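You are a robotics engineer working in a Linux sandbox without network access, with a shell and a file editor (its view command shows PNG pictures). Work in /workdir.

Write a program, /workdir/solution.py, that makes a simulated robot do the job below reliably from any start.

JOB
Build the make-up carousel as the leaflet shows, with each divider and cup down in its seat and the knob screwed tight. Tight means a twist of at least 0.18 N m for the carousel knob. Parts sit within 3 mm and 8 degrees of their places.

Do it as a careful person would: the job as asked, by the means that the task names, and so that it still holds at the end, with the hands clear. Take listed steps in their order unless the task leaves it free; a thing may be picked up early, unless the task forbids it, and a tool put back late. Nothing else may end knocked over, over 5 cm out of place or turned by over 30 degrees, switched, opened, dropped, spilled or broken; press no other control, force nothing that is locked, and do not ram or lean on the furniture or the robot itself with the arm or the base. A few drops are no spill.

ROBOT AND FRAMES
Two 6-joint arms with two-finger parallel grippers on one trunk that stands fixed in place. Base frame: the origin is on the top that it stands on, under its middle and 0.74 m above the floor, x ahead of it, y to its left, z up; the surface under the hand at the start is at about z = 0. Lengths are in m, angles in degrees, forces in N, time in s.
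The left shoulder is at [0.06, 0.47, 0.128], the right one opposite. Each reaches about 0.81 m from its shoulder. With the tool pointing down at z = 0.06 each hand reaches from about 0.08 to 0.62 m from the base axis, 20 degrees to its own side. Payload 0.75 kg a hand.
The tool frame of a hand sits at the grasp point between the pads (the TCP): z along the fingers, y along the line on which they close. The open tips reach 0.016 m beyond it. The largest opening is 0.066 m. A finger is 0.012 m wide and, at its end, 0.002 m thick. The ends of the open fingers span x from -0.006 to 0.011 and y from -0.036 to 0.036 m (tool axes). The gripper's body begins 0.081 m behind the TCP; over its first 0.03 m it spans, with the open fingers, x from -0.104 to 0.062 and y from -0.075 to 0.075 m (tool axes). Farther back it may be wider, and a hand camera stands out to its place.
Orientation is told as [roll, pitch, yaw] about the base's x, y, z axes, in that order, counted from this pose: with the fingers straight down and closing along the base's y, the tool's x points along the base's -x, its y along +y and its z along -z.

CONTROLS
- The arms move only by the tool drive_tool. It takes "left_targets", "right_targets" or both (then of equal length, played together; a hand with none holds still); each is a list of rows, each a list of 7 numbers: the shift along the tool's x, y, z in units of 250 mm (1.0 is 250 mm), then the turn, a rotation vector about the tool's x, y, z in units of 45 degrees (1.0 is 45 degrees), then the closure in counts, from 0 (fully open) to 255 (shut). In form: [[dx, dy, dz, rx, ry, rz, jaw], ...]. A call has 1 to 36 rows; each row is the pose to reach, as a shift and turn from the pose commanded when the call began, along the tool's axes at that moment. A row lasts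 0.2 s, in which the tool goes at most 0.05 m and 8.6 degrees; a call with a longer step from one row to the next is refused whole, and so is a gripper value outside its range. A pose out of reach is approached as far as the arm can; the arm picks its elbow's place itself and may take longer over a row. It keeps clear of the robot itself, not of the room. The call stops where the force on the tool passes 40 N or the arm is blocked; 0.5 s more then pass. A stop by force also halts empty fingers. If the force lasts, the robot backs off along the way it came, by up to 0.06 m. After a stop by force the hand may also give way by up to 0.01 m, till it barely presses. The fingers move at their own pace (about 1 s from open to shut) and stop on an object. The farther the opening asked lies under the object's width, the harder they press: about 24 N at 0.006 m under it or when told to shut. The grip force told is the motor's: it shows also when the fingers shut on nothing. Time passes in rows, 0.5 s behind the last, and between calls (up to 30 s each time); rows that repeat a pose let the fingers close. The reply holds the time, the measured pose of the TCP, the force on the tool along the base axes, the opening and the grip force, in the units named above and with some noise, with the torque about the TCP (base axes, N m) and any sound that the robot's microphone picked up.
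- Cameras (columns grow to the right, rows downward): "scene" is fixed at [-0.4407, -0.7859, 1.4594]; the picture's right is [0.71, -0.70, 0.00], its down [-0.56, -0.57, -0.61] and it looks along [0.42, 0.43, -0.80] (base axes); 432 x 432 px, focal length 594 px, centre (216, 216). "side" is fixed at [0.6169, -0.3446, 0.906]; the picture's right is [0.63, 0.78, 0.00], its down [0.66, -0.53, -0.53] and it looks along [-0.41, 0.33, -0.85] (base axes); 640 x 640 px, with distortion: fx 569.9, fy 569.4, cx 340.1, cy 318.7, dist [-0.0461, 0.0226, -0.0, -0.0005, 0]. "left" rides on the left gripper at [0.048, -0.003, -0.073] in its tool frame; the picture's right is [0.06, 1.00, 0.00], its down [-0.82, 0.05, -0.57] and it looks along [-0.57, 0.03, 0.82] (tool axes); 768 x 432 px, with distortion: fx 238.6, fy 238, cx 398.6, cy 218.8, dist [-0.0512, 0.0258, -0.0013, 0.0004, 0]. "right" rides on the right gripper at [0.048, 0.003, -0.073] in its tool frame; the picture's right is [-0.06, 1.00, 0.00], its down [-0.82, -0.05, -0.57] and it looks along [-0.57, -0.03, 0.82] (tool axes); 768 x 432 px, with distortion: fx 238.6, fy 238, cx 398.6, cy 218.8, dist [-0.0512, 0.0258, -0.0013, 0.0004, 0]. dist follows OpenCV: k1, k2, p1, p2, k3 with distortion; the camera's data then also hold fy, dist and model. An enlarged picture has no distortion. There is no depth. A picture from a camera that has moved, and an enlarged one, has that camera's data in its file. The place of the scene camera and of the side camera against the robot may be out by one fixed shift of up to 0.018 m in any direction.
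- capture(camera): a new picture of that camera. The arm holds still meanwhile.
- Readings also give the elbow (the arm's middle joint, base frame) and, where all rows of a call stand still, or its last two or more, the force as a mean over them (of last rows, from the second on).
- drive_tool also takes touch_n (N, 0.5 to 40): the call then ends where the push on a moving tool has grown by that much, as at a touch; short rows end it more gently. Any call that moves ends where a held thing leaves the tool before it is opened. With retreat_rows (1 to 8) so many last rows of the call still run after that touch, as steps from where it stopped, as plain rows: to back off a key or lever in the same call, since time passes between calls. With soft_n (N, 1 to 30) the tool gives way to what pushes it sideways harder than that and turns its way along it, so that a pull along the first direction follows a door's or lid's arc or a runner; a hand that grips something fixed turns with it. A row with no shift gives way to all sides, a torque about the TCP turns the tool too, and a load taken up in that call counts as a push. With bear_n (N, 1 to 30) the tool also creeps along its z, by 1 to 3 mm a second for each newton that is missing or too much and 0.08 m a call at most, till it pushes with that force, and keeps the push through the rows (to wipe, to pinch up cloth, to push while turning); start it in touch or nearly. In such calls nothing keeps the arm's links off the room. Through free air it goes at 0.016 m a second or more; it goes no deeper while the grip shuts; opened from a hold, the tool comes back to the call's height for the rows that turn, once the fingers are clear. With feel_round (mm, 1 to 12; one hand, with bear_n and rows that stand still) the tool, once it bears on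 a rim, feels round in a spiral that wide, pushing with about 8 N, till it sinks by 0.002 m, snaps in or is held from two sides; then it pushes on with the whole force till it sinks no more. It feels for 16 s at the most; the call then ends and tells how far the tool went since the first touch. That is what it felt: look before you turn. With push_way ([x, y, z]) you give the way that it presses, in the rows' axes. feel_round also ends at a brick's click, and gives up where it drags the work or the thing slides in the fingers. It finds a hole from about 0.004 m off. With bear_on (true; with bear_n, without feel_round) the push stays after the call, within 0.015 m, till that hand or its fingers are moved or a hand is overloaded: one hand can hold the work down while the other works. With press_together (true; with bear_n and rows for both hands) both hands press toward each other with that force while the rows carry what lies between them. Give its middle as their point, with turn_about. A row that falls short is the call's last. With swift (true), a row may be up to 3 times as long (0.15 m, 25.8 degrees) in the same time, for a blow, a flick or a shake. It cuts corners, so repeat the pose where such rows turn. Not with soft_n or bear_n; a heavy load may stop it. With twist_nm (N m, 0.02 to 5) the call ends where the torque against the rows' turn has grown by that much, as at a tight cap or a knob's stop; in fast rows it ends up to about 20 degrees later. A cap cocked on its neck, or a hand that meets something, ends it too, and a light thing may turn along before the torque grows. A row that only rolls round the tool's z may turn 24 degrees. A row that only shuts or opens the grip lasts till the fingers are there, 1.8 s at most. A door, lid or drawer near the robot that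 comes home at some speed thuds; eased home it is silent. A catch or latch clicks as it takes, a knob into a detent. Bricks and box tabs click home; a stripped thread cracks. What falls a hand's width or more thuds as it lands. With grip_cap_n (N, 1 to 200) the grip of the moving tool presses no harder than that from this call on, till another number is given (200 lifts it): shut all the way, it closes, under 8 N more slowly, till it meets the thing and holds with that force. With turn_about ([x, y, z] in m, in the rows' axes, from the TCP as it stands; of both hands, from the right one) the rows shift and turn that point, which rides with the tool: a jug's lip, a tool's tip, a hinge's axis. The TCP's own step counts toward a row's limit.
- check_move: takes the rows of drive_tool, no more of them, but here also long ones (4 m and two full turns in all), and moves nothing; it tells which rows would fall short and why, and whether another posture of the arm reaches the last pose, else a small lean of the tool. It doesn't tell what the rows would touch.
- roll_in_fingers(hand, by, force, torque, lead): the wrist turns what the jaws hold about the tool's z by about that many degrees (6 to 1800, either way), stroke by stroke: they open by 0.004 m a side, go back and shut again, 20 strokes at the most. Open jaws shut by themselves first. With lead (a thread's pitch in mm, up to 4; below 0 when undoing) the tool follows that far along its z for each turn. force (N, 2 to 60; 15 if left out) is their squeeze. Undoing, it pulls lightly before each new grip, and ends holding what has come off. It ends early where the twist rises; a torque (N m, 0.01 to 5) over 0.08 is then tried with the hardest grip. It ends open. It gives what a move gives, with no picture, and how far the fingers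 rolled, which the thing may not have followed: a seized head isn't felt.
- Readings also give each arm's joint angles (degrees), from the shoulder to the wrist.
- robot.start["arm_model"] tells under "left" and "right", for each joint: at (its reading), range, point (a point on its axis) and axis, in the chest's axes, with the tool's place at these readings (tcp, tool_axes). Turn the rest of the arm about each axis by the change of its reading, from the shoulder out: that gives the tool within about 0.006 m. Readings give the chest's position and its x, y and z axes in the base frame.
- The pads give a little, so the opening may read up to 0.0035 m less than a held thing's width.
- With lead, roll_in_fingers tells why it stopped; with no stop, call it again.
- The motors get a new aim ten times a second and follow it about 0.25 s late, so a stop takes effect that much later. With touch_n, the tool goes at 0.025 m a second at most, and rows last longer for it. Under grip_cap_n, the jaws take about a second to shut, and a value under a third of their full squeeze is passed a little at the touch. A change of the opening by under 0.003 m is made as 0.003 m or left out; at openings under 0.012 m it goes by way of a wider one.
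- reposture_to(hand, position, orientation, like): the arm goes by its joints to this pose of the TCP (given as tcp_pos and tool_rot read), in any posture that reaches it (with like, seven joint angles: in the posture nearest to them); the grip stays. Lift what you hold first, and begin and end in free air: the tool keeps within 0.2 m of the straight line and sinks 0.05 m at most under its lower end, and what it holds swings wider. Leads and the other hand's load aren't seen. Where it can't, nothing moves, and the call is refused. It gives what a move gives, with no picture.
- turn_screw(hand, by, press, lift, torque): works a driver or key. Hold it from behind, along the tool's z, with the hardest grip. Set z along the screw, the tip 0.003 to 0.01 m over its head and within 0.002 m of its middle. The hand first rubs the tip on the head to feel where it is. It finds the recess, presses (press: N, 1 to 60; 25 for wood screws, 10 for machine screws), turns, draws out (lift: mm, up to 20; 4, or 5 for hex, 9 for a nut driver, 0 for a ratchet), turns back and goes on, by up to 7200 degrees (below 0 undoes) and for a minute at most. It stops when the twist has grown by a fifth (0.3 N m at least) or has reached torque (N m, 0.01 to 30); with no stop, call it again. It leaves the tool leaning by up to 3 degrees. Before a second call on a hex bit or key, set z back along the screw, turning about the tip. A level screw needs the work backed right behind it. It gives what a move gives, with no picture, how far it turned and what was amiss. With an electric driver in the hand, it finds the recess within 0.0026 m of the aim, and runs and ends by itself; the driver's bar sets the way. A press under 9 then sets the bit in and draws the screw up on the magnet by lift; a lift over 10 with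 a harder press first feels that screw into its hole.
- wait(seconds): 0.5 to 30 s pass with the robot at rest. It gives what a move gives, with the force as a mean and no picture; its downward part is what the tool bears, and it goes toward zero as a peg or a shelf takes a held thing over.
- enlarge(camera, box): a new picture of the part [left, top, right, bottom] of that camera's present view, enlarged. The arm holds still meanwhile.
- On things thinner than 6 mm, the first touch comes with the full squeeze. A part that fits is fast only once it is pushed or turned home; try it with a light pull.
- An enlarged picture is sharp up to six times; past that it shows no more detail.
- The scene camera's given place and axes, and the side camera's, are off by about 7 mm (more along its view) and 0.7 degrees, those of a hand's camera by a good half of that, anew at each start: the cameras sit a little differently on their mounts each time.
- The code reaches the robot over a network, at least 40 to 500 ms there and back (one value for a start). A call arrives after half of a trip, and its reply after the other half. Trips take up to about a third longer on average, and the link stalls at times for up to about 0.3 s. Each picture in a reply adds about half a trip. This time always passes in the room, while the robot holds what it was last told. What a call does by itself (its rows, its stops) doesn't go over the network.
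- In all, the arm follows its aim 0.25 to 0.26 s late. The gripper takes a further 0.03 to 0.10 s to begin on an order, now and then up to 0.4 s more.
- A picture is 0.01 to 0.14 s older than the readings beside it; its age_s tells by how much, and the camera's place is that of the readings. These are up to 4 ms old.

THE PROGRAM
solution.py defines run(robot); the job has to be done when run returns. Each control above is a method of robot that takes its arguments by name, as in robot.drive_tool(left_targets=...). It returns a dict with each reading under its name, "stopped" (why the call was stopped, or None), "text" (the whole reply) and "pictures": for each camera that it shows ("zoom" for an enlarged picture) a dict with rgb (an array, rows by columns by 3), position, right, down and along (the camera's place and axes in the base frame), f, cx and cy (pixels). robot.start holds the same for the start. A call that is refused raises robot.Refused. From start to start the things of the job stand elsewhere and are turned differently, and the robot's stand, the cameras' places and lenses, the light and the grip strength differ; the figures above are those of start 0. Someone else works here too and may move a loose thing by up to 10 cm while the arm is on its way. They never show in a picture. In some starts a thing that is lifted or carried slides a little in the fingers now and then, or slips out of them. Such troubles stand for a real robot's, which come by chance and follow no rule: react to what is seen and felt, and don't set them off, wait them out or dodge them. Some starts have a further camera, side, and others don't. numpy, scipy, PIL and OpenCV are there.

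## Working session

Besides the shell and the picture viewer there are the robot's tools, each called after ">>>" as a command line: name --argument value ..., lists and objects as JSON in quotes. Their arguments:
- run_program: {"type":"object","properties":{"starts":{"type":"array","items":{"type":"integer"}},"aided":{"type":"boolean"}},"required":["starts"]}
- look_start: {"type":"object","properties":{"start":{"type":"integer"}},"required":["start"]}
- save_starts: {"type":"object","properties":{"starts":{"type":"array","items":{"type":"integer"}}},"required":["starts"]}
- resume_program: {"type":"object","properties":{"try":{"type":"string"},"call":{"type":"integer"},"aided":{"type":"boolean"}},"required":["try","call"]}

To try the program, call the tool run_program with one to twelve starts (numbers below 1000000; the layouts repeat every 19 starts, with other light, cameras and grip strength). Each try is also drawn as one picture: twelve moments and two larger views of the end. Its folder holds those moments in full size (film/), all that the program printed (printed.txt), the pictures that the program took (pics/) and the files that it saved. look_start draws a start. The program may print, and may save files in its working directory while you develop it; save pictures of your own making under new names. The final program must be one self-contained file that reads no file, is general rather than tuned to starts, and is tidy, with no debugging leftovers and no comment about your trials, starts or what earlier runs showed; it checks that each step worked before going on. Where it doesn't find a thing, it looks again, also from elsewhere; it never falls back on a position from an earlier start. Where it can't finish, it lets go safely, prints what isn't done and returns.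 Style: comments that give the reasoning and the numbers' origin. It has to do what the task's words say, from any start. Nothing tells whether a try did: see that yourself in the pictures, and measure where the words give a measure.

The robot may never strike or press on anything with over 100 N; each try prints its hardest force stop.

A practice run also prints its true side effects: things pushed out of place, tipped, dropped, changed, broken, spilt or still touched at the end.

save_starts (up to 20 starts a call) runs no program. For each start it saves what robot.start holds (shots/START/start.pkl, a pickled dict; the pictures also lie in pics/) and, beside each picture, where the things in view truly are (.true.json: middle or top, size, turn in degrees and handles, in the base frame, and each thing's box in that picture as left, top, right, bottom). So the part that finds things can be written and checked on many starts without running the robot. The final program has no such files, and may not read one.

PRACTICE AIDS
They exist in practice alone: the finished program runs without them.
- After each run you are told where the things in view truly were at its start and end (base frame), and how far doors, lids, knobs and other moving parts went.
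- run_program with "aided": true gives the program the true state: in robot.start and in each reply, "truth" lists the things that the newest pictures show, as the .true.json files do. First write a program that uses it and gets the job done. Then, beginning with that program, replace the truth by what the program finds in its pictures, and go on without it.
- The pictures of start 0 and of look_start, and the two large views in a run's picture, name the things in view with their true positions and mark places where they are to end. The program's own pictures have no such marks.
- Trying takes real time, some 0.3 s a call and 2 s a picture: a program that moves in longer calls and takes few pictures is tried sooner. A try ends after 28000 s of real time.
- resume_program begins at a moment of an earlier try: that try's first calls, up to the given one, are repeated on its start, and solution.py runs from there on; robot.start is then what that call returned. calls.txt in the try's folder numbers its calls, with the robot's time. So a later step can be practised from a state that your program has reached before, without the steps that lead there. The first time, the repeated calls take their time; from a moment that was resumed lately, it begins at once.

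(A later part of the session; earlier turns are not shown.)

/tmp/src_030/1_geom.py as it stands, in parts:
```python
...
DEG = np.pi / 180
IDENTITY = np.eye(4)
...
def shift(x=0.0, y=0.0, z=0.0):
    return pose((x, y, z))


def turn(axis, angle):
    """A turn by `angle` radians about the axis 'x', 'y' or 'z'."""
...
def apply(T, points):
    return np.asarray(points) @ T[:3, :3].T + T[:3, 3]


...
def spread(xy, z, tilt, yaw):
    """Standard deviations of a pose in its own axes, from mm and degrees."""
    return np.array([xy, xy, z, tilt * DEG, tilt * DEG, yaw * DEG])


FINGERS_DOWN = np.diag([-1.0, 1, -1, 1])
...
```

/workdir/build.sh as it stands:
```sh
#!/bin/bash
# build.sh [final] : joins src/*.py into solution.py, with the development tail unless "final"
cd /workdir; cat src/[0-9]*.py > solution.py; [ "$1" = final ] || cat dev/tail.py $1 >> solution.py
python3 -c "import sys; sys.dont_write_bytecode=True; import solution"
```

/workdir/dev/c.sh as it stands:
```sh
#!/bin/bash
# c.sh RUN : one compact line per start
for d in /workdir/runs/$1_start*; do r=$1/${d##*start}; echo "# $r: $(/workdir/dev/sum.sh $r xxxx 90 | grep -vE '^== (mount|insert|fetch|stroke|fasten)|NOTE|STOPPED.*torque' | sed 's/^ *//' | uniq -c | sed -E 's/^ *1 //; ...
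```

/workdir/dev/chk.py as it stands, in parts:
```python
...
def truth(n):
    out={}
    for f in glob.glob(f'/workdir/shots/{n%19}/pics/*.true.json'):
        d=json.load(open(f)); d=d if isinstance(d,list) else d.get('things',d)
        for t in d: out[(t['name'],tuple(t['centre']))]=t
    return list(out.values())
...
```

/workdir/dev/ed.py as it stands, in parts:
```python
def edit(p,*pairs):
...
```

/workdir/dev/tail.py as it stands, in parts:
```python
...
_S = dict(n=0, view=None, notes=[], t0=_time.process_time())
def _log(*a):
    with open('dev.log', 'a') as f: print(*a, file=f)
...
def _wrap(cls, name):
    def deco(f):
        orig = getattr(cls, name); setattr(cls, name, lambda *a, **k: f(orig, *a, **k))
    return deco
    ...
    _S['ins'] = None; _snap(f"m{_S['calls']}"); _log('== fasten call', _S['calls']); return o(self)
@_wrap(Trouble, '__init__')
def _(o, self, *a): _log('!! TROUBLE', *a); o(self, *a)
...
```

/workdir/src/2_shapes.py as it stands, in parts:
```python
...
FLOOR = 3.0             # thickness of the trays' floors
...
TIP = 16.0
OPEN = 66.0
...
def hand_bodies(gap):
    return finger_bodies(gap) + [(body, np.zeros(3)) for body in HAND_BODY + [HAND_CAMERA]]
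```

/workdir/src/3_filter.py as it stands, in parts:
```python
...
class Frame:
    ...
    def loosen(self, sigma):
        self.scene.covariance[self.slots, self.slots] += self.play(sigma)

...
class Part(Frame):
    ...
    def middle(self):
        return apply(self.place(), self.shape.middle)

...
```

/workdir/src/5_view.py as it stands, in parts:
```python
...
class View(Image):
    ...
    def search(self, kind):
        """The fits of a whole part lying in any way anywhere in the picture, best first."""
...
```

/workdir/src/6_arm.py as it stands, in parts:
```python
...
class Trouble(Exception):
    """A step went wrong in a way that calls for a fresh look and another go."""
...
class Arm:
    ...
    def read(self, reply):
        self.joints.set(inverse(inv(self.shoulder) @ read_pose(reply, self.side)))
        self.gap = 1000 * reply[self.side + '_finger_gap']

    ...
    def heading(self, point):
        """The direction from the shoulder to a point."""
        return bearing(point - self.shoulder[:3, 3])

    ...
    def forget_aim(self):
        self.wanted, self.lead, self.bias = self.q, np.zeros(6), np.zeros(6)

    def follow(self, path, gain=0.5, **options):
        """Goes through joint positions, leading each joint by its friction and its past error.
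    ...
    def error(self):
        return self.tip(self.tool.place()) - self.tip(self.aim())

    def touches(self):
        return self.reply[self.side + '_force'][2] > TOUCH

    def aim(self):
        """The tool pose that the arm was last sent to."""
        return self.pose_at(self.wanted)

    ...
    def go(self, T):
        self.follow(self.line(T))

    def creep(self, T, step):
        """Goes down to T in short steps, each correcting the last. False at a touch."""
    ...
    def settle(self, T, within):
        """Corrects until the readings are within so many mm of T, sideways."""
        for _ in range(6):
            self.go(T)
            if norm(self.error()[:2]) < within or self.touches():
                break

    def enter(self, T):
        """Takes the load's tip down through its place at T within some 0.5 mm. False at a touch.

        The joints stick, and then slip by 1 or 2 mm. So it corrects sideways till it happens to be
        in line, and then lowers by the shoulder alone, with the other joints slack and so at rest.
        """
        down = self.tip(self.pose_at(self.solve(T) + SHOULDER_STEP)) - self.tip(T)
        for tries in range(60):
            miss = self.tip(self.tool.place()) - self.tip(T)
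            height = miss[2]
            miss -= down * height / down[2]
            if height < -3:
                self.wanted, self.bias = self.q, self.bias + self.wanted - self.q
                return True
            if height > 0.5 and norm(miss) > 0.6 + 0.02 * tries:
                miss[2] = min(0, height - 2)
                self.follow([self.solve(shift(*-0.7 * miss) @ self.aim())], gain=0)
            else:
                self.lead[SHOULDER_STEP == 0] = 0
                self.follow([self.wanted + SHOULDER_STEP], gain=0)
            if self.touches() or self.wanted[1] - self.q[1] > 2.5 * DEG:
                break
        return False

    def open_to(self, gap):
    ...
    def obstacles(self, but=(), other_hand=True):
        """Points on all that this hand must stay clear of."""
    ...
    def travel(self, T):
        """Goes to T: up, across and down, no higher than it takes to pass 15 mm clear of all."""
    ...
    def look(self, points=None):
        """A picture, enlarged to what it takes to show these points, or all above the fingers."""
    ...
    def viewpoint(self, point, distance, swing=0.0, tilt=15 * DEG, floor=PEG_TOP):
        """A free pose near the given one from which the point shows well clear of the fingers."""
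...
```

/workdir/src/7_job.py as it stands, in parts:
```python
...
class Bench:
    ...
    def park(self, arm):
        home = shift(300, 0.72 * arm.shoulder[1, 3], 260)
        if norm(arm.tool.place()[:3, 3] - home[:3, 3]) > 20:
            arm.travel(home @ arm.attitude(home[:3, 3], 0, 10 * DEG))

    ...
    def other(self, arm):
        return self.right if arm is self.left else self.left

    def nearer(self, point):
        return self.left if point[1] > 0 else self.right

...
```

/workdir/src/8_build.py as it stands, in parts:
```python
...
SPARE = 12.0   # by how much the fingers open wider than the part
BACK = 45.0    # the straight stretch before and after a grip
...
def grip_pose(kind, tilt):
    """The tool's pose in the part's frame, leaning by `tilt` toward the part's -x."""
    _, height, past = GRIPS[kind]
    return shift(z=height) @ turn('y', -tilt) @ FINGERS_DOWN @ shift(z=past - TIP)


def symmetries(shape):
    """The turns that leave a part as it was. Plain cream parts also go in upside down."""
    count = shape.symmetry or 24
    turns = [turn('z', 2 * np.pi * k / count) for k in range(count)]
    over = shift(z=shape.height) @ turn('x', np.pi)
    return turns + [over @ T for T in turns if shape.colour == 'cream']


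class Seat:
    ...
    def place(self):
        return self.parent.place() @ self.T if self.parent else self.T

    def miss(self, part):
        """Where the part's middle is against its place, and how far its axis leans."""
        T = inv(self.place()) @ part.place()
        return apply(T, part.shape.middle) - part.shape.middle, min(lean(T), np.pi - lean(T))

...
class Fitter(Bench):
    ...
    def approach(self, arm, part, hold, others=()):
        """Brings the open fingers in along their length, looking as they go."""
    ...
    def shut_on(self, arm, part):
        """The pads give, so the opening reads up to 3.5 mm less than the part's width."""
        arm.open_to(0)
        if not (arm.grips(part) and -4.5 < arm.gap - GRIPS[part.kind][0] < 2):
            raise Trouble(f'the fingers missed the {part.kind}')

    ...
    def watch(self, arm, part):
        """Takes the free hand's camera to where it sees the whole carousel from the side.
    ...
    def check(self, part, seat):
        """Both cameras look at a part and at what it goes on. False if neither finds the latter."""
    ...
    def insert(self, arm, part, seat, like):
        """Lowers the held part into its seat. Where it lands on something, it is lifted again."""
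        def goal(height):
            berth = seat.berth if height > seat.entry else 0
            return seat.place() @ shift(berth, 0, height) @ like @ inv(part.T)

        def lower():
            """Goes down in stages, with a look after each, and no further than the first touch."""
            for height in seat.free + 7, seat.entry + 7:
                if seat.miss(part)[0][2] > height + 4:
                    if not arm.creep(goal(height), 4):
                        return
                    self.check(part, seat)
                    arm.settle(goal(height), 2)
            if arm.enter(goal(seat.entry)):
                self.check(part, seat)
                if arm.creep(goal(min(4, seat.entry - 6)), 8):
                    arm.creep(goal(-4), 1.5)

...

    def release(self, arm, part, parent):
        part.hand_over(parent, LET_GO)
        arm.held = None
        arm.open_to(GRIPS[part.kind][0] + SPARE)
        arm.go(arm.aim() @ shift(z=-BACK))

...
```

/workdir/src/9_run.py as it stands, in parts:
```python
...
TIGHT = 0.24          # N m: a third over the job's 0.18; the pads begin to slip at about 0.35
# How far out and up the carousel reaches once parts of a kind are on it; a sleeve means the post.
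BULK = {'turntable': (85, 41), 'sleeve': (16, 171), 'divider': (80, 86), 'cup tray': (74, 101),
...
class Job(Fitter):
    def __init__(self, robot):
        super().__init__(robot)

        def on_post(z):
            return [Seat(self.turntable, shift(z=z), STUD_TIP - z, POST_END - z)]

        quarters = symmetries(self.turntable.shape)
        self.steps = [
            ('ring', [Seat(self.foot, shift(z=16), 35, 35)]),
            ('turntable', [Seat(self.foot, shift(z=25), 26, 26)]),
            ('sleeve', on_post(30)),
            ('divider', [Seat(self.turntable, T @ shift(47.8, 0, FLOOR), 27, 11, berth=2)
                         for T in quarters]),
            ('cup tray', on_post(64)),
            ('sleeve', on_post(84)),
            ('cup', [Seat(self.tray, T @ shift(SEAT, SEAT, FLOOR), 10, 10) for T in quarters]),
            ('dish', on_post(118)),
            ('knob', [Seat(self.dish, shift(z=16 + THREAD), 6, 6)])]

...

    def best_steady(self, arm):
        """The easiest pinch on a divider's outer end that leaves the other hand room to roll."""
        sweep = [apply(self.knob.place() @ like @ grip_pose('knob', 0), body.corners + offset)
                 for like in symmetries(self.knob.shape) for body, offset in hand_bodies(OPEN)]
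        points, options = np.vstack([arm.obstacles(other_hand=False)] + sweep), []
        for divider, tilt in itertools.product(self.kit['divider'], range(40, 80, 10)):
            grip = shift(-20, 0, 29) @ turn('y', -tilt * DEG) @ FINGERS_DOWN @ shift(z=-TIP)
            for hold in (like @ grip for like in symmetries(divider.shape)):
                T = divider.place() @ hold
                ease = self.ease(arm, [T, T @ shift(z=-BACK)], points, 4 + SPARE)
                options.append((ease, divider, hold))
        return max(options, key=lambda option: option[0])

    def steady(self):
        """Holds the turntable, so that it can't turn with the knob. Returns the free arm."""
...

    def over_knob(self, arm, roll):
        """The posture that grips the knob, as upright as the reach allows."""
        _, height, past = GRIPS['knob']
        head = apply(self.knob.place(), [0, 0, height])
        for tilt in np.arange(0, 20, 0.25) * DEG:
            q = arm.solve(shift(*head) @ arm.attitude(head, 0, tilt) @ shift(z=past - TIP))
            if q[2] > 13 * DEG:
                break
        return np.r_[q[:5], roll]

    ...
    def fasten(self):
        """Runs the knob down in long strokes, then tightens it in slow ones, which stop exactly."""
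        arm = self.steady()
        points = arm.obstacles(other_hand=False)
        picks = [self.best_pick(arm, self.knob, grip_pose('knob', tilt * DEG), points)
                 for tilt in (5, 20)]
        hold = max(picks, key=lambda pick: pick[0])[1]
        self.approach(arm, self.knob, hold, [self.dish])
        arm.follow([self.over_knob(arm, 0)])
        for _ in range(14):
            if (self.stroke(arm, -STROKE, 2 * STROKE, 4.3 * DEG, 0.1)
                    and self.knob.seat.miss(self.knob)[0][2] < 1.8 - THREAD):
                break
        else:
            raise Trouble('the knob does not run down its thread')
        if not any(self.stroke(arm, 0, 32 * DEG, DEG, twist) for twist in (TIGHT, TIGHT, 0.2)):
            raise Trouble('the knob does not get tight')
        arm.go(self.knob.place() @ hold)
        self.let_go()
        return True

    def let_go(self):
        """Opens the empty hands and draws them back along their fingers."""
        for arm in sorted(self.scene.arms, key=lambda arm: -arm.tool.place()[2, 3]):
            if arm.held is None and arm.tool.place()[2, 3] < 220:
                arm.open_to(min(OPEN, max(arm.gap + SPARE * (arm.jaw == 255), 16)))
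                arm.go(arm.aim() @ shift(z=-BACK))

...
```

View /workdir/runs/037_start49/film.png

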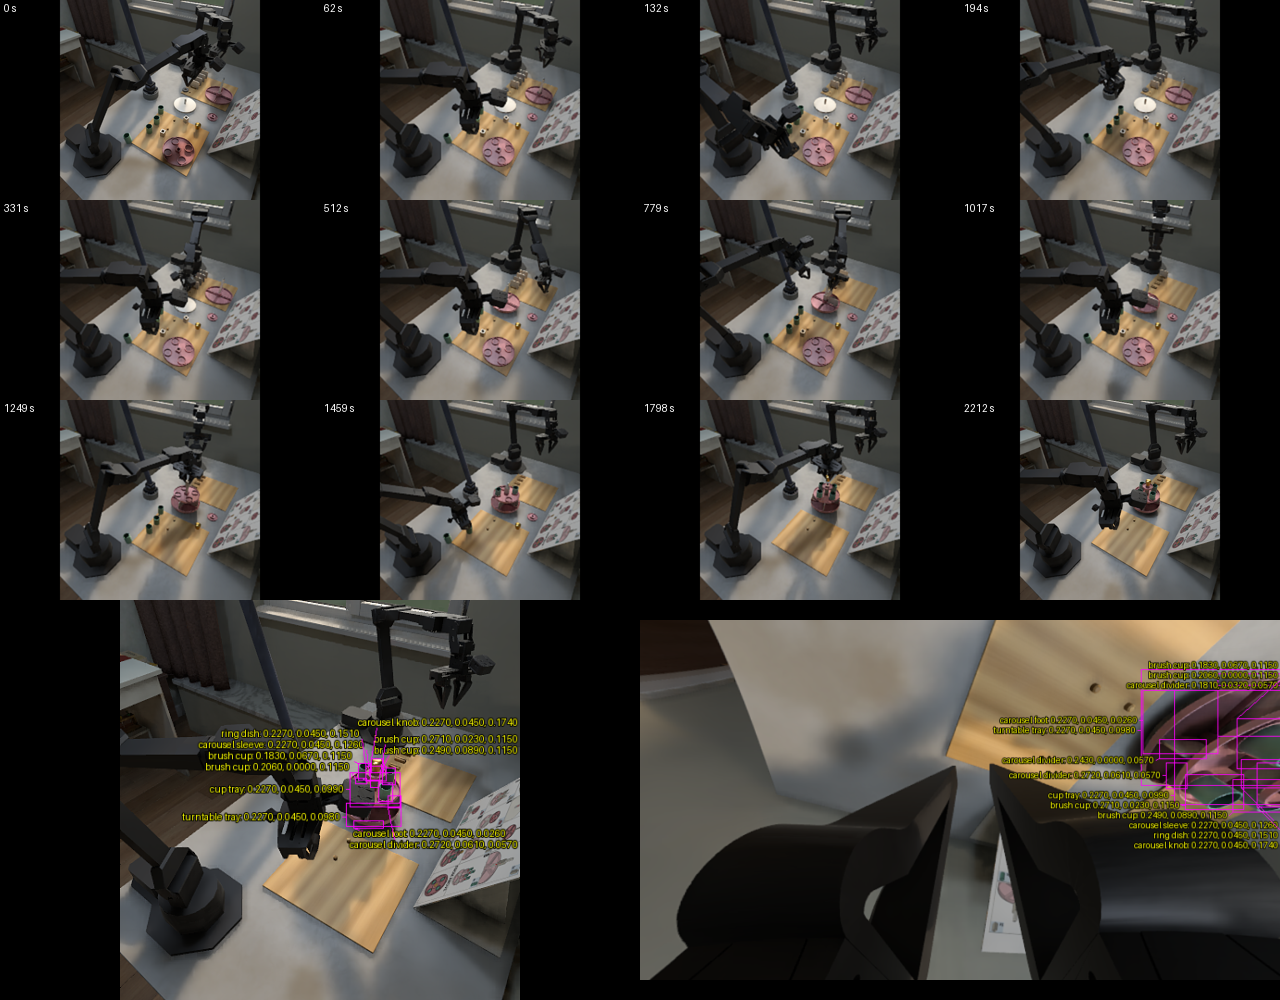

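```bash
cd /workdir && ls -lt pics | awk '{print $9}' | tr '\n' ' '; echo; ls runs | head -20 | tr '\n' ' '; ls runs/001*/pics | head -30 | tr '\n' ' '; grep -ln "47.8\|leaflet" dev/*.py | tr '\n' ' '
```

```text
 o.png b.png a.png cu2.png cu1.png cu0.png scenes_b.png scenes_a.png 
002_start0 003_start0 004_start0 005_start0 006_start0 007_start2 007_start6 007_start9 008_start0 009_start0 010_start0 011_start0 011_start1 011_start3 011_start4 011_start5 011_start6 012_start12 012_start15 012_start23 ls: cannot access 'runs/001*/pics': No such file or directory
```

```bash
cd /workdir && for r in 002_start0 003_start0 004_start0 005_start0; do echo $r $(ls runs/$r/pics/*.png | wc -l) $(ls runs/$r/pics/*.png | xargs -n1 basename | head -40| tr '\n' ' '); done | cut -c1-700; python3 -c "
import cv2,glob,numpy as np
fs=sorted(glob.glob('runs/002_start0/pics/*.png'))[:24]
ims=[cv2.putText(cv2.resize(cv2.imread(f),(256,144)),f.split('/')[-1][:-4],(2,12),0,0.45,(0,255,255),1) for f in fs]
ims+=[ims[0]*0]*(-len(ims)%6)
cv2.imwrite('pics/o.png',np.vstack([np.hstack(ims[i:i+6]) for i in range(0,len(ims),6)]))"
```

```text
002_start0 15 000_left.png 000_right.png 000_scene.png 000_side.png 001_zoom.png 002_zoom.png 003_zoom.png 004_zoom.png 005_zoom.png 006_zoom.png 007_zoom.png 009_zoom.png 010_zoom.png 011_zoom.png 012_zoom.png
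003_start0 5 000_left.png 000_right.png 000_scene.png 000_side.png 075_right.png
004_start0 38 000_left.png 000_right.png 000_scene.png 000_side.png 004_left.png 006_zoom.png 011_left.png 012_zoom.png 017_left.png 018_zoom.png 023_left.png 024_zoom.png 029_left.png 030_zoom.png 036_left.png 037_zoom.png 042_left.png 043_zoom.png 050_right.png 051_zoom.png 056_right.png 057_zoom.png 062_right.png 063_zoom.png 068_right.png 069_zoom.png 075_right.png 076_zoom.png 081_right.png 082_zoom.png 087_right.png 088_zoom.png 093_right.png 094_zoom.png 100_right.png 101_zoom.png 106_right.png 107_zoom.png
005_start0 100 000_left.png 000_right.png 000_scene.png 000_side.png 005_zoom.png 007_zoom.png 009_zoom.png 012_zoom.png 014_zoom.png 016_zoom.png 019_zoom.png 021_zoom.png 023_zoom.png 026_zoom.png 028_zoom.png 030_zoom.png 033_zoom.png 035_zoom.png 037_zoom.png 040_zoom.png 042_zoom.png 044_zoom.png 047_zoom.png 049_zoom.png 051_zoom.png 054_zoom.png 056_zoom.png 058_zoom.png 061_zoom.png 063_zoom.png 065_zoom.png 068_zoom.png 070_zoom.png 072_zoom.png 075_zoom.png 077_zoom.png 079_zoom.png 082_zoom.png 084_zoom.png 086_zoom.pngxargs: basename: terminated by signal 13
```

View /workdir/pics/o.png

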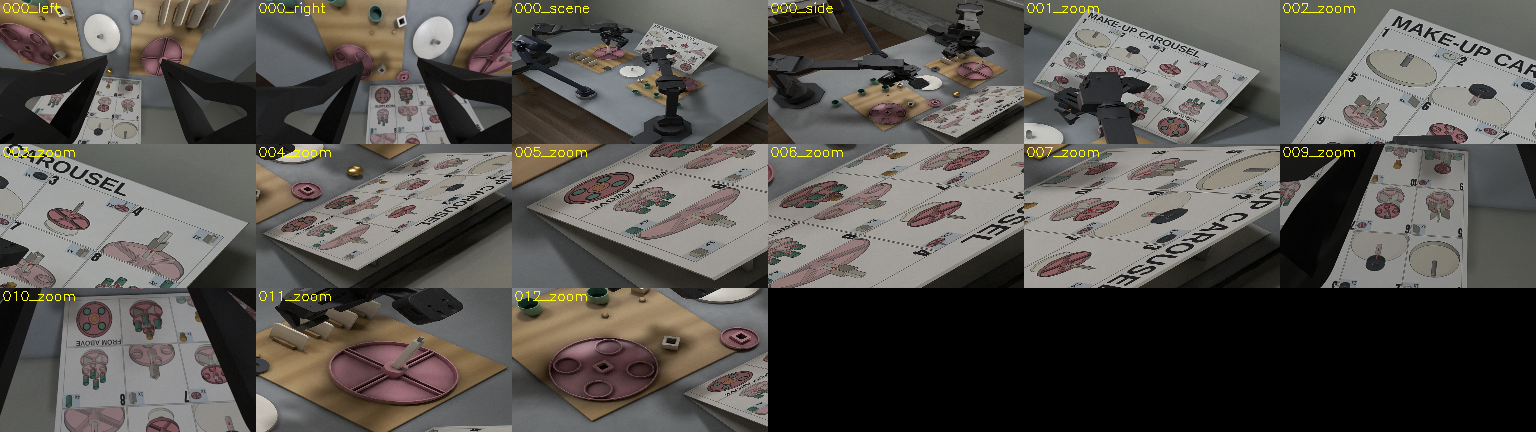

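```bash
cd /workdir && cat > dev/x.py <<'E'
def _run(robot):
    job = Job(robot); arm = job.right
    job.park(job.left)
    for name, P, d, tilt in ('a', (535, -85, 50), 190, 40), ('b', (535, -50, 50), 190, 40), ('c', (565, 130, 110), 190, 40):
        if name == 'c': job.park(arm); arm = job.left
        P = np.array(P, float)
        T = arm.viewpoint(P, d, -arm.heading(P), tilt * DEG)
        if T is None: print('none', name); continue
        arm.travel(T)
        arm.look(P + 120 * np.r_[np.eye(3), -np.eye(3)])
        arm.look(P + 50 * np.r_[np.eye(3), -np.eye(3)])
E
./build.sh dev/x.py
```

```text
(no output)
```

>>> run_program --starts '[0]' --aided true

```text
start 0: the program ran to its end; ended at 35 s after 11 calls; force stops 0; side effects: none; picture: runs/038_start0/film.png
truly, at the start (base frame, m): carousel foot middle [0.33, 0.024, 0.026], turned -95.0 degrees; glide ring middle [0.259, 0.141, 0.011], turned -18.0 degrees; turntable tray middle [0.391, 0.27, 0.079], turned -87.0 degrees; carousel divider middle [0.231, 0.373, 0.035], turned 3.0 degrees; carousel divider middle [0.233, 0.324, 0.035], turned 3.0 degrees; carousel divider middle [0.235, 0.274, 0.035], turned 3.0 degrees; carousel divider middle [0.238, 0.224, 0.035], turned 3.0 degrees; carousel sleeve middle [0.275, -0.087, 0.023], turned -70.0 degrees; cup tray middle [0.408, -0.257, 0.016], turned -90.0 degrees; brush cup middle [0.181, -0.156, 0.027], turned 139.0 degrees; brush cup middle [0.258, -0.153, 0.029], turned -70.0 degrees; brush cup middle [0.221, -0.249, 0.029], turned 169.0 degrees; brush cup middle [0.225, -0.377, 0.023], turned 96.0 degrees; carousel sleeve middle [0.422, -0.15, 0.023], turned 131.0 degrees; ring dish middle [0.471, -0.064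, 0.013], turned -179.0 degrees; carousel knob middle [0.482, 0.049, 0.016], turned 162.0 degrees
truly, at the end (base frame, m): carousel foot middle [0.33, 0.024, 0.026], turned -95.0 degrees; glide ring middle [0.259, 0.141, 0.011], turned -18.0 degrees; turntable tray middle [0.391, 0.27, 0.079], turned -87.0 degrees; carousel divider middle [0.231, 0.373, 0.035], turned 3.0 degrees; carousel divider middle [0.233, 0.324, 0.035], turned 3.0 degrees; carousel divider middle [0.235, 0.274, 0.035], turned 3.0 degrees; carousel divider middle [0.238, 0.224, 0.035], turned 3.0 degrees; carousel sleeve middle [0.275, -0.087, 0.023], turned -70.0 degrees; cup tray middle [0.408, -0.257, 0.016], turned -90.0 degrees; brush cup middle [0.181, -0.156, 0.027], turned 139.0 degrees; brush cup middle [0.258, -0.153, 0.029], turned -70.0 degrees; brush cup middle [0.221, -0.249, 0.029], turned 169.0 degrees; brush cup middle [0.225, -0.377, 0.023], turned 96.0 degrees; carousel sleeve middle [0.422, -0.15, 0.023], turned 131.0 degrees; ring dish middle [0.471, -0.064, 0.013], turned -179.0 degrees; carousel knob middle [0.482, 0.049, 0.016], turned 162.0 degrees
```

```bash
cd /workdir && rm pics/o.png; python3 -c "
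import cv2,glob,numpy as np
fs=sorted(glob.glob('runs/038_start0/pics/*zoom.png')); print(fs)
ims=[cv2.imread(f)[::-1,::-1] for f in fs]
ims+=[ims[0]*0]*(-len(ims)%2)
cv2.imwrite('pics/o.png',np.vstack([np.hstack(ims[i:i+2]) for i in range(0,len(ims),2)]))"
```

```text
['runs/038_start0/pics/005_zoom.png', 'runs/038_start0/pics/006_zoom.png', 'runs/038_start0/pics/008_zoom.png', 'runs/038_start0/pics/009_zoom.png', 'runs/038_start0/pics/015_zoom.png', 'runs/038_start0/pics/016_zoom.png']
```

View /workdir/pics/o.png

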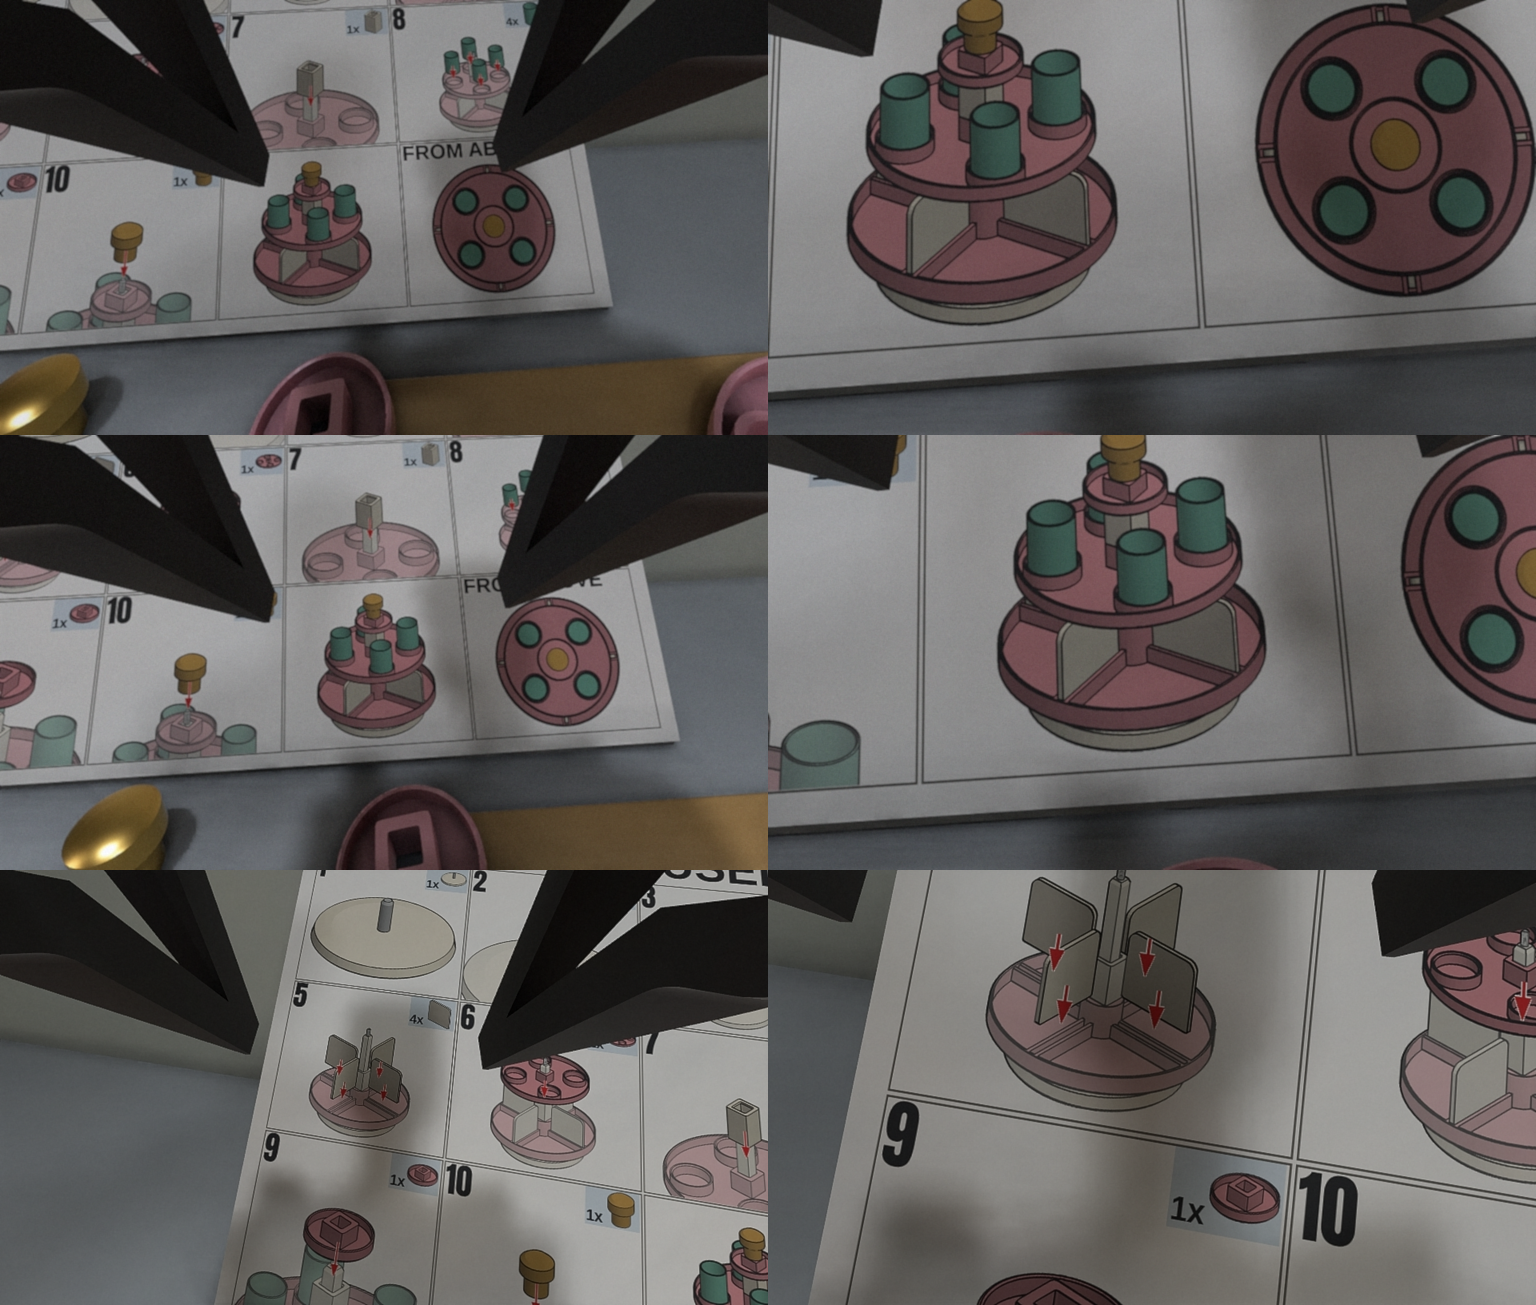

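```bash
cd /workdir && rm pics/o.png; python3 -c "
import cv2,numpy as np
im=cv2.imread('runs/038_start0/pics/006_zoom.png')[::-1,::-1].astype(np.float32)
a=im[130:175,480:530]; b=im[262:307,620:670]
from scipy.ndimage import map_coordinates as mc
g=im[...,1]
for dy in 0,:
    print([int(mc(g,[[153-0.075*(x-498)]],order=1)[0]) if 0 else int(mc(g,[[153-0.075*(x-498)],[x]],order=1)[0]) for x in range(484,514)])
    print([int(mc(g,[[y],[642+0.1*(y-283)]],order=1)[0]) for y in range(268,300)])
cv2.imwrite('pics/o.png',np.hstack([cv2.resize(np.clip(x*2,0,255),None,fx=10,fy=10,interpolation=cv2.INTER_CUBIC) for x in (a,b)]))"
```

```text
[132, 131, 122, 89, 45, 19, 20, 28, 48, 56, 41, 32, 49, 65, 75, 79, 81, 87, 93, 93, 85, 59, 29, 18, 18, 20, 39, 56, 58, 54]
[51, 51, 47, 30, 16, 18, 17, 19, 44, 67, 74, 74, 76, 75, 74, 71, 72, 72, 63, 39, 26, 38, 47, 35, 19, 18, 15, 21, 55, 89, 99, 99][ WARN:0@0.204] global loadsave.cpp:1063 imwrite_ Unsupported depth image for selected encoder is fallbacked to CV_8U.
```

View /workdir/pics/o.png

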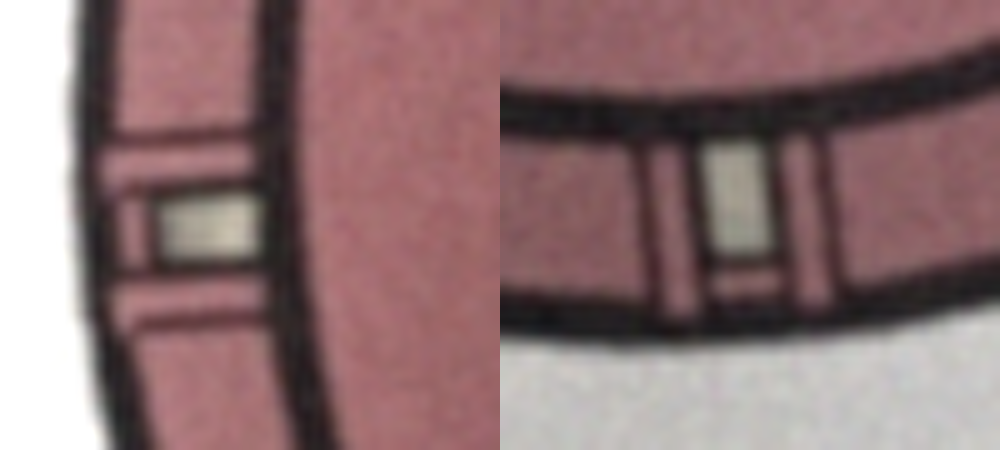

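```bash
cd /workdir && cat > dev/div.py <<'E'
# the dividers against the turntable from the fastening on: radial and sideways offset, tilt
import sys,re,glob,numpy as np
for d in sorted(glob.glob('/workdir/runs/%s_start*'%sys.argv[1])):
    log=open(d+'/dev.log').read(); m=re.search(r'== fasten call (\d+)',log)
    if not m: continue
    c0=int(m[1]); tt=None; seq={}; rows=[]
    for l in open(d+'/truth.txt'):
        p=np.array(eval(re.search(r'\[.*\]',l)[0])); t=float(re.search(r'tilt (\S+)',l)[1]); c=int(l.split()[0]); yaw=float(l.split()[-1]) if l.split()[-1]!='None' else 0
        if 'turntable tray' in l: tt=p,yaw
        if 'divider' in l and c>=c0-60:
            v=(p-tt[0])[:2]; a=(np.degrees(np.arctan2(v[1],v[0]))-tt[1])%360; k=int(round(a/90))%4
            seq.setdefault(k,[]).append((c-c0,np.linalg.norm(v),t))
    strokes=[int(x)-c0 for x in re.findall(r'== stroke (\d+)',log)]
    print(d[-11:],'strokes',strokes[0],strokes[-1])
    for k,s in seq.items():
        if len(sys.argv)>2:
            if np.ptp([x[1] for x in s])>1.6: print('   ',' '.join(f'{c}:{r:.0f}/{t:.0f}' for c,r,t in s[::max(1,len(s)//14)]+s[-3:]))
        else: print('   ',f'{s[-1][1]:.1f}/{s[-1][2]:.0f}',end='')
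    print()
E
python3 dev/div.py 037 v
```

```text
037_start46 strokes 50 118
    20:48/0 22:49/0 49:47/0 56:48/0 70:47/0 87:49/0 94:48/1 102:48/1 103:48/0 117:48/0 118:48/0 103:48/0 117:48/0 118:48/0
    20:47/0 22:48/0 48:48/0 49:47/0 69:47/0 89:49/0 94:47/1 102:48/1 105:47/0 117:47/0 102:48/1 105:47/0 117:47/0
    20:48/0 22:48/0 29:47/0 56:47/0 79:48/0 87:47/0 94:47/1 117:48/0 118:48/0 94:47/1 117:48/0 118:48/0

037_start48 strokes 50 132
    -7:48/0 48:48/0 115:48/0 118:48/0 124:48/0 131:50/0 136:50/0 124:48/0 131:50/0 136:50/0
    -6:47/0 49:48/0 52:47/0 61:49/1 84:49/0 102:48/1 103:47/0 104:47/0 105:47/0 115:49/1 116:48/0 125:48/0 131:48/0 132:48/0 133:48/0 131:48/0 132:48/0 133:48/0
    47:49/0 48:49/0 49:49/0 50:49/0 61:48/1 84:48/0 91:47/0 102:48/1 103:49/0 114:50/0 115:48/1 116:49/0 117:49/0 125:49/0 131:48/0 132:49/0 125:49/0 131:48/0 132:49/0

037_start49 strokes 58 140
    -12:48/0 -9:48/1 -8:48/0 33:48/0 46:48/1 47:48/1 55:48/5 56:48/4 59:48/5 69:48/6 70:49/6 79:49/6 93:48/6 94:47/6 100:47/7 125:48/7 133:48/6 139:48/6 140:48/6 142:48/6 139:48/6 140:48/6 142:48/6
    -12:47/0 -9:47/0 44:47/1 56:48/1 58:47/1 68:47/1 70:47/1 73:46/1 83:47/1 84:47/1 92:47/1 101:48/1 139:48/1 141:48/1 144:48/0 139:48/1 141:48/1 144:48/0
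    -9:47/7 29:47/6 43:48/6 57:48/6 63:48/5 70:48/5 71:47/5 79:48/5 81:48/6 93:48/6 102:48/6 115:47/5 127:46/5 139:48/6 140:48/6 127:46/5 139:48/6 140:48/6
    -8:48/0 27:48/0 42:48/1 55:48/1 57:47/0 59:47/1 69:47/1 70:48/1 102:48/1 114:48/2 115:48/1 116:49/1 117:49/1 125:48/1 139:47/1 140:47/0 141:47/0 143:48/0 140:47/0 141:47/0 143:48/0

037_start50 strokes 48 141
    -9:48/1 56:48/1 65:47/1 66:47/0 77:47/1 92:47/1 116:49/0 132:48/1 135:48/1 140:48/1 132:48/1 135:48/1 140:48/1
    -9:47/1 -8:47/1 -7:47/0 56:47/1 65:48/1 66:48/0 91:46/1 92:47/1 110:47/1 111:47/1 112:46/0 122:46/0 111:47/1 112:46/0 122:46/0

037_start51 strokes 50 145
    20:48/0 49:48/1 50:48/0 59:47/2 60:46/3 61:48/0 71:47/1 72:46/2 73:48/2 84:47/1 109:47/2 110:48/1 111:48/0 117:48/0 121:47/1 135:46/5 136:47/3 144:48/2 145:48/3 136:47/3 144:48/2 145:48/3
    22:47/0 47:47/1 60:49/2 61:50/2 67:49/2 72:51/2 75:49/2 78:49/2 85:50/2 110:50/2 122:49/2 136:52/2 149:51/0 122:49/2 136:52/2 149:51/0
    48:49/1 52:48/1 59:48/2 60:49/3 61:47/0 71:48/1 72:49/2 73:47/2 84:49/1 85:49/1 96:47/1 108:47/1 109:49/2 110:47/1 111:47/0 121:48/1 123:49/0 125:47/0 134:49/1 135:50/3 136:47/0 144:47/0 135:50/3 136:47/0 144:47/0

037_start52 strokes 49 132
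    -12:47/1 -3:47/0 26:47/1 32:48/1 48:48/1 60:49/1 131:50/1 133:50/1 136:50/0 131:50/1 133:50/1 136:50/0
    -12:49/1 -9:48/1 47:48/1 48:48/0 60:48/0 61:48/0 83:47/0 99:47/0 131:48/1 132:48/0 99:47/0 131:48/1 132:48/0
    -9:47/1 47:47/1 48:47/0 60:48/0 61:48/0 98:49/0 131:48/1 132:48/0 98:49/0 131:48/1 132:48/0

037_start53 strokes 50 128
    -9:48/1 -8:48/0 -3:47/0 39:47/1 48:48/0 51:48/1 61:48/1 90:48/1 121:47/1 122:46/1 123:46/0 127:48/1 128:48/0 129:48/0 127:48/1 128:48/0 129:48/0
```

```bash
cd /workdir && cat > dev/t42.py <<'E'
import sys,re,glob,numpy as np
np.set_printoptions(precision=2,suppress=True,linewidth=200,floatmode='fixed',sign=' ')
free,rel=[],{}
for d in sorted(glob.glob('/workdir/runs/%s_start*'%sys.argv[1])):
    R=[eval(l) for l in open(d+'/arm.txt')]
    last={}
    for c,side,t,held,q0,qa,q,F,M in R:
        e=np.array(qa[-1])-q
        if len(qa)>8 and np.abs(np.array(q)-q0).max()>10: free.append(e)
        if side in last and last[side][0] and not held: rel.setdefault(last[side][0],[]).append(last[side][1])
        last[side]=held,e
print('free'); print(np.percentile(free,[1,10,50,90,99],axis=0))
for k,v in rel.items(): print(k,len(v),'min',np.min(v,0),'max',np.max(v,0))
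E
python3 dev/t42.py 037; for d in runs/037_start4[689] runs/037_start5[0-3]; do grep -A1 -E "jaw .* 16.0 -> " $d/dev.log | grep "n=[34] " | sed -E 's/.*err (\[[^]]*\]).*/\1/' | python3 -c "
import sys,numpy as np
print([round(float(np.linalg.norm(np.array(l.strip()[1:-1].split(),float)[:2])),1) for l in sys.stdin])"; done
```

```text
free
[[-0.64 -1.76 -1.35 -1.14 -1.14 -0.92]
 [-0.32 -0.71 -0.84 -0.65 -0.40 -0.45]
 [-0.00  0.18 -0.14 -0.02  0.06  0.05]
 [ 0.45  0.69  0.44  0.57  0.52  0.62]
 [ 0.94  1.05  1.91  0.91  0.90  2.66]]
ring 8 min [-0.14 -0.33  0.28 -1.22 -0.78  0.01] max [ 0.13  0.89  0.91  0.12  0.07  0.48]
turntable 8 min [-0.16 -0.96 -0.04 -1.05 -0.66 -0.14] max [ 0.40  0.80  0.94  0.10  0.12  1.05]
sleeve 16 min [-0.25 -0.12 -0.03 -0.92 -0.70 -0.55] max [ 0.22  1.14  0.94  0.63  0.34  1.29]
divider 33 min [-0.93 -0.49 -0.12 -1.03 -1.24 -0.69] max [ 0.01  1.15  1.91  0.50  0.04  0.84]
cup tray 9 min [ -0.24  -0.59 -58.31  -0.63  -0.59 -84.57] max [ 18.54  34.80   0.77  26.58  28.16   0.34]
cup 28 min [-0.26 -1.06 -0.53 -0.84 -0.78 -0.46] max [ 0.38  0.68  1.07  0.90  0.39  0.78]
dish 7 min [-0.27 -0.61 -0.08 -0.33 -0.46 -0.42] max [ 0.18 -0.27  0.88  1.13  0.19  0.39]
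knob 8 min [-0.36 -0.60 -0.12 -0.39 -0.51 -1.13] max [ 0.23  0.55  0.82  1.73  0.62  0.34]
[1.9, 1.1, 0.9, 1.6, 1.1, 0.6, 0.5]
[2.6, 1.6, 3.6, 5.6, 1.1]
[5.6, 2.8, 1.9, 0.4, 1.7]
[4.2, 1.6, 1.9, 1.8, 2.5]
[3.9, 2.6, 2.1, 7.5, 1.8, 1.3, 1.7]
[3.3, 2.1, 2.0, 7.0, 0.8]
[1.7, 1.2, 2.0, 1.3, 1.9]
```

```bash
cd /workdir && cat > /tmp/e.py <<'E'
import sys; sys.path.insert(0,'/workdir/dev'); from ed import edit
edit('src/6_arm.py',
 ("""            if self.touches() or self.wanted[1] - self.q[1] > 2.5 * DEG:
                break
        return False
""","""            if self.touches() or norm(self.error()) > 9:
                break
        return False

    def relax(self, bias):
        \"\"\"Goes back to the corrections that suited free air, so as to push on nothing.\"\"\"
        self.forget_aim()
        self.bias = bias
        self.follow([self.q])
"""))
edit('src/8_build.py',
 (("        def lower():", "    def release("), '''        def offset():
            return (inv(seat.place()) @ part.place() @ inv(like))[:3, 3]

        def in_line():
            """Beside its slot a divider is at least 7 mm off, and the other parts more."""
            return norm(offset()[:2]) < 4.5

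        def lower():
            """Goes down in stages, with a look after each, and no further than the first touch."""
            for height in sorted({seat.free + 7, seat.entry + 7}, reverse=True):
                if offset()[2] > height - 5:
                    if not arm.creep(goal(height), 4):
                        return
                    self.check(part, seat)
                    arm.settle(goal(height), 2)
            if arm.enter(goal(seat.entry)):
                self.check(part, seat)
                if in_line() and arm.creep(goal(min(4, seat.entry - 6)), 8):
                    arm.creep(goal(-4), 1.5)

        self.park(self.other(arm))
        arm.travel(goal(seat.free + 20))
        self.watch(self.other(arm), part)
        if not self.check(part, seat):
            raise Trouble('the carousel has been moved')
        arm.settle(goal(seat.free + 15), 2)
        bias = arm.bias
        for _ in range(4):
            lower()
            arm.relax(bias)
            self.check(part, seat)
            if in_line() and offset()[2] < 3.5:
                return
            rise = 12 if in_line() else max(12, seat.free + 12 - offset()[2])
            arm.go(shift(z=rise) @ arm.aim())
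            self.check(part, seat)
        raise Trouble(f'the {part.kind} does not go in')

'''))
edit('src/9_run.py',
 ("T @ shift(47.8, 0, FLOOR), 27, 11, berth=2)", "T @ shift(SLOT, 0, FLOOR), 27, 11, berth=1.5)"),
 ("# How far out and up the carousel", "SLOT = 49.5           # from above, the leaflet shows a divider 2 mm clear of both hub and rim\n# How far out and up the carousel"),
 (("    def best_steady(self, arm):", "    def over_knob"), '''    def best_pinch(self, arm, dividers):
        """The easiest pinch on a divider's outer end that leaves room for a hand on the knob."""
        sweep = [apply(self.knob.place() @ like @ grip_pose('knob', 0), body.corners + offset)
                 for like in symmetries(self.knob.shape) for body, offset in hand_bodies(OPEN)]
        points, options = np.vstack([arm.obstacles(other_hand=False)] + sweep), []
        for divider, tilt in itertools.product(dividers, range(40, 80, 10)):
            grip = shift(-20, 0, 29) @ turn('y', -tilt * DEG) @ FINGERS_DOWN @ shift(z=-TIP)
            for hold in (like @ grip for like in symmetries(divider.shape)):
                T = divider.place() @ hold
                ease = self.ease(arm, [T, T @ shift(z=-BACK)], points, 4 + SPARE)
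                options.append((ease, divider, hold))
        return max(options, key=lambda option: option[0])

    def pinch(self, dividers):
        """Takes hold of one of these, best with the farther arm. Returns the arm and which."""
        near = self.nearer(self.knob.middle())
        for arm in self.other(near), near:
            ease, divider, hold = self.best_pinch(arm, dividers)
            if ease > 0:
                self.park(self.other(arm))
                self.approach(arm, divider, hold, [self.turntable])
                self.shut_on(arm, divider)
                return arm, divider
        raise Trouble('no divider is within reach to hold the turntable by')

    def centre(self, arm, divider):
        """Slides the pinched divider to the middle of its slot.

        Leaning in the slot, it is 2.4 mm off its place, which leaves 1.8 mm along the slot.
        """
        self.watch(self.other(arm), divider)
        for _ in range(3):
            divider.loosen(spread(1, 0.2, 1, 0.5))
            self.check(divider, divider.seat)
            along = divider.seat.miss(divider)[0][0]
            if abs(along) < 1:
                return
            arm.settle(shift(*-along * divider.seat.place()[:3, 0]) @ arm.tool.place(), 0.6)

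'''),
 ("""        \"\"\"Runs the knob down in long strokes, then tightens it in slow ones, which stop exactly.\"\"\"
        arm = self.steady()
""","""        \"\"\"Runs the knob down in long strokes, then tightens it in slow ones, which stop exactly.

        Meanwhile the other hand holds a divider, or the turntable would turn with the knob.
        \"\"\"
        holder, divider = self.pinch(self.kit['divider'])
        arm = self.other(holder)
"""),
 ("""        arm.go(self.knob.place() @ hold)
        self.let_go()
""","""        arm.go(self.knob.place() @ hold)
        arm.go(arm.aim() @ shift(z=-BACK))
        self.centre(holder, divider)
        self.let_go()
"""))
edit('dev/tail.py', ("@_wrap(Trouble, '__init__')", """@_wrap(Job, 'centre')
def _(o, self, arm, d):
    _S['ins'] = d, d.seat, IDENTITY; _log('== centre call', _S['calls']); return o(self, arm, d)
@_wrap(Trouble, '__init__')"""))
E
python3 /tmp/e.py; ./build.sh; sed -i 's/(mount|insert|fetch|stroke|fasten)/(mount|insert|fetch|stroke|fasten|centre|spin turntable)/' dev/c.sh; cat dev/t28.py | head -30
```

```text
import re,glob,sys,numpy as np
# per descent through the rails' height: last miss above, and whether it got in
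for f in sorted(sum((glob.glob(f'/workdir/runs/{r}_*/dev.log') for r in sys.argv[1:]),[])):
    log=open(f).read(); out=[]
    for seg in log.split('== insert divider')[1:]:
        seg=re.split(r'\n== |TROUBLE',seg)[0]; o=[]; prev=None; state='up'; hub=''
        for m in re.finditer(r'move (\d+) .*err \[(.*?)\] F (\[.*?\]) gap \S+ miss \[(.*?)\]',seg):
            v=np.array(m[4].split(),float); F=eval(m[3]); e=np.array(m[2].split(),float)
            if 22<v[2]<28 and (F[2]>7.5 or e[2]>4): hub='H'
            if state=='up' and v[2]<12: state='at'; first=v
            if state=='at':
                if v[2]<8: o.append(f'{hub}+({prev[0]:.1f},{prev[1]:.1f})' if prev[2]<12 else f'{hub}+({first[0]:.1f},{first[1]:.1f})'); state='in'; hub=''
                elif v[2]>14: o.append(f'{hub}-({first[0]:.1f},{first[1]:.1f})'); state='up'; hub=''
            elif state=='in' and v[2]>14: state='up'
            prev=v
        out.append(''.join(o) or hub)
    print(f.split('/')[3],' '.join(out)[:330])
```

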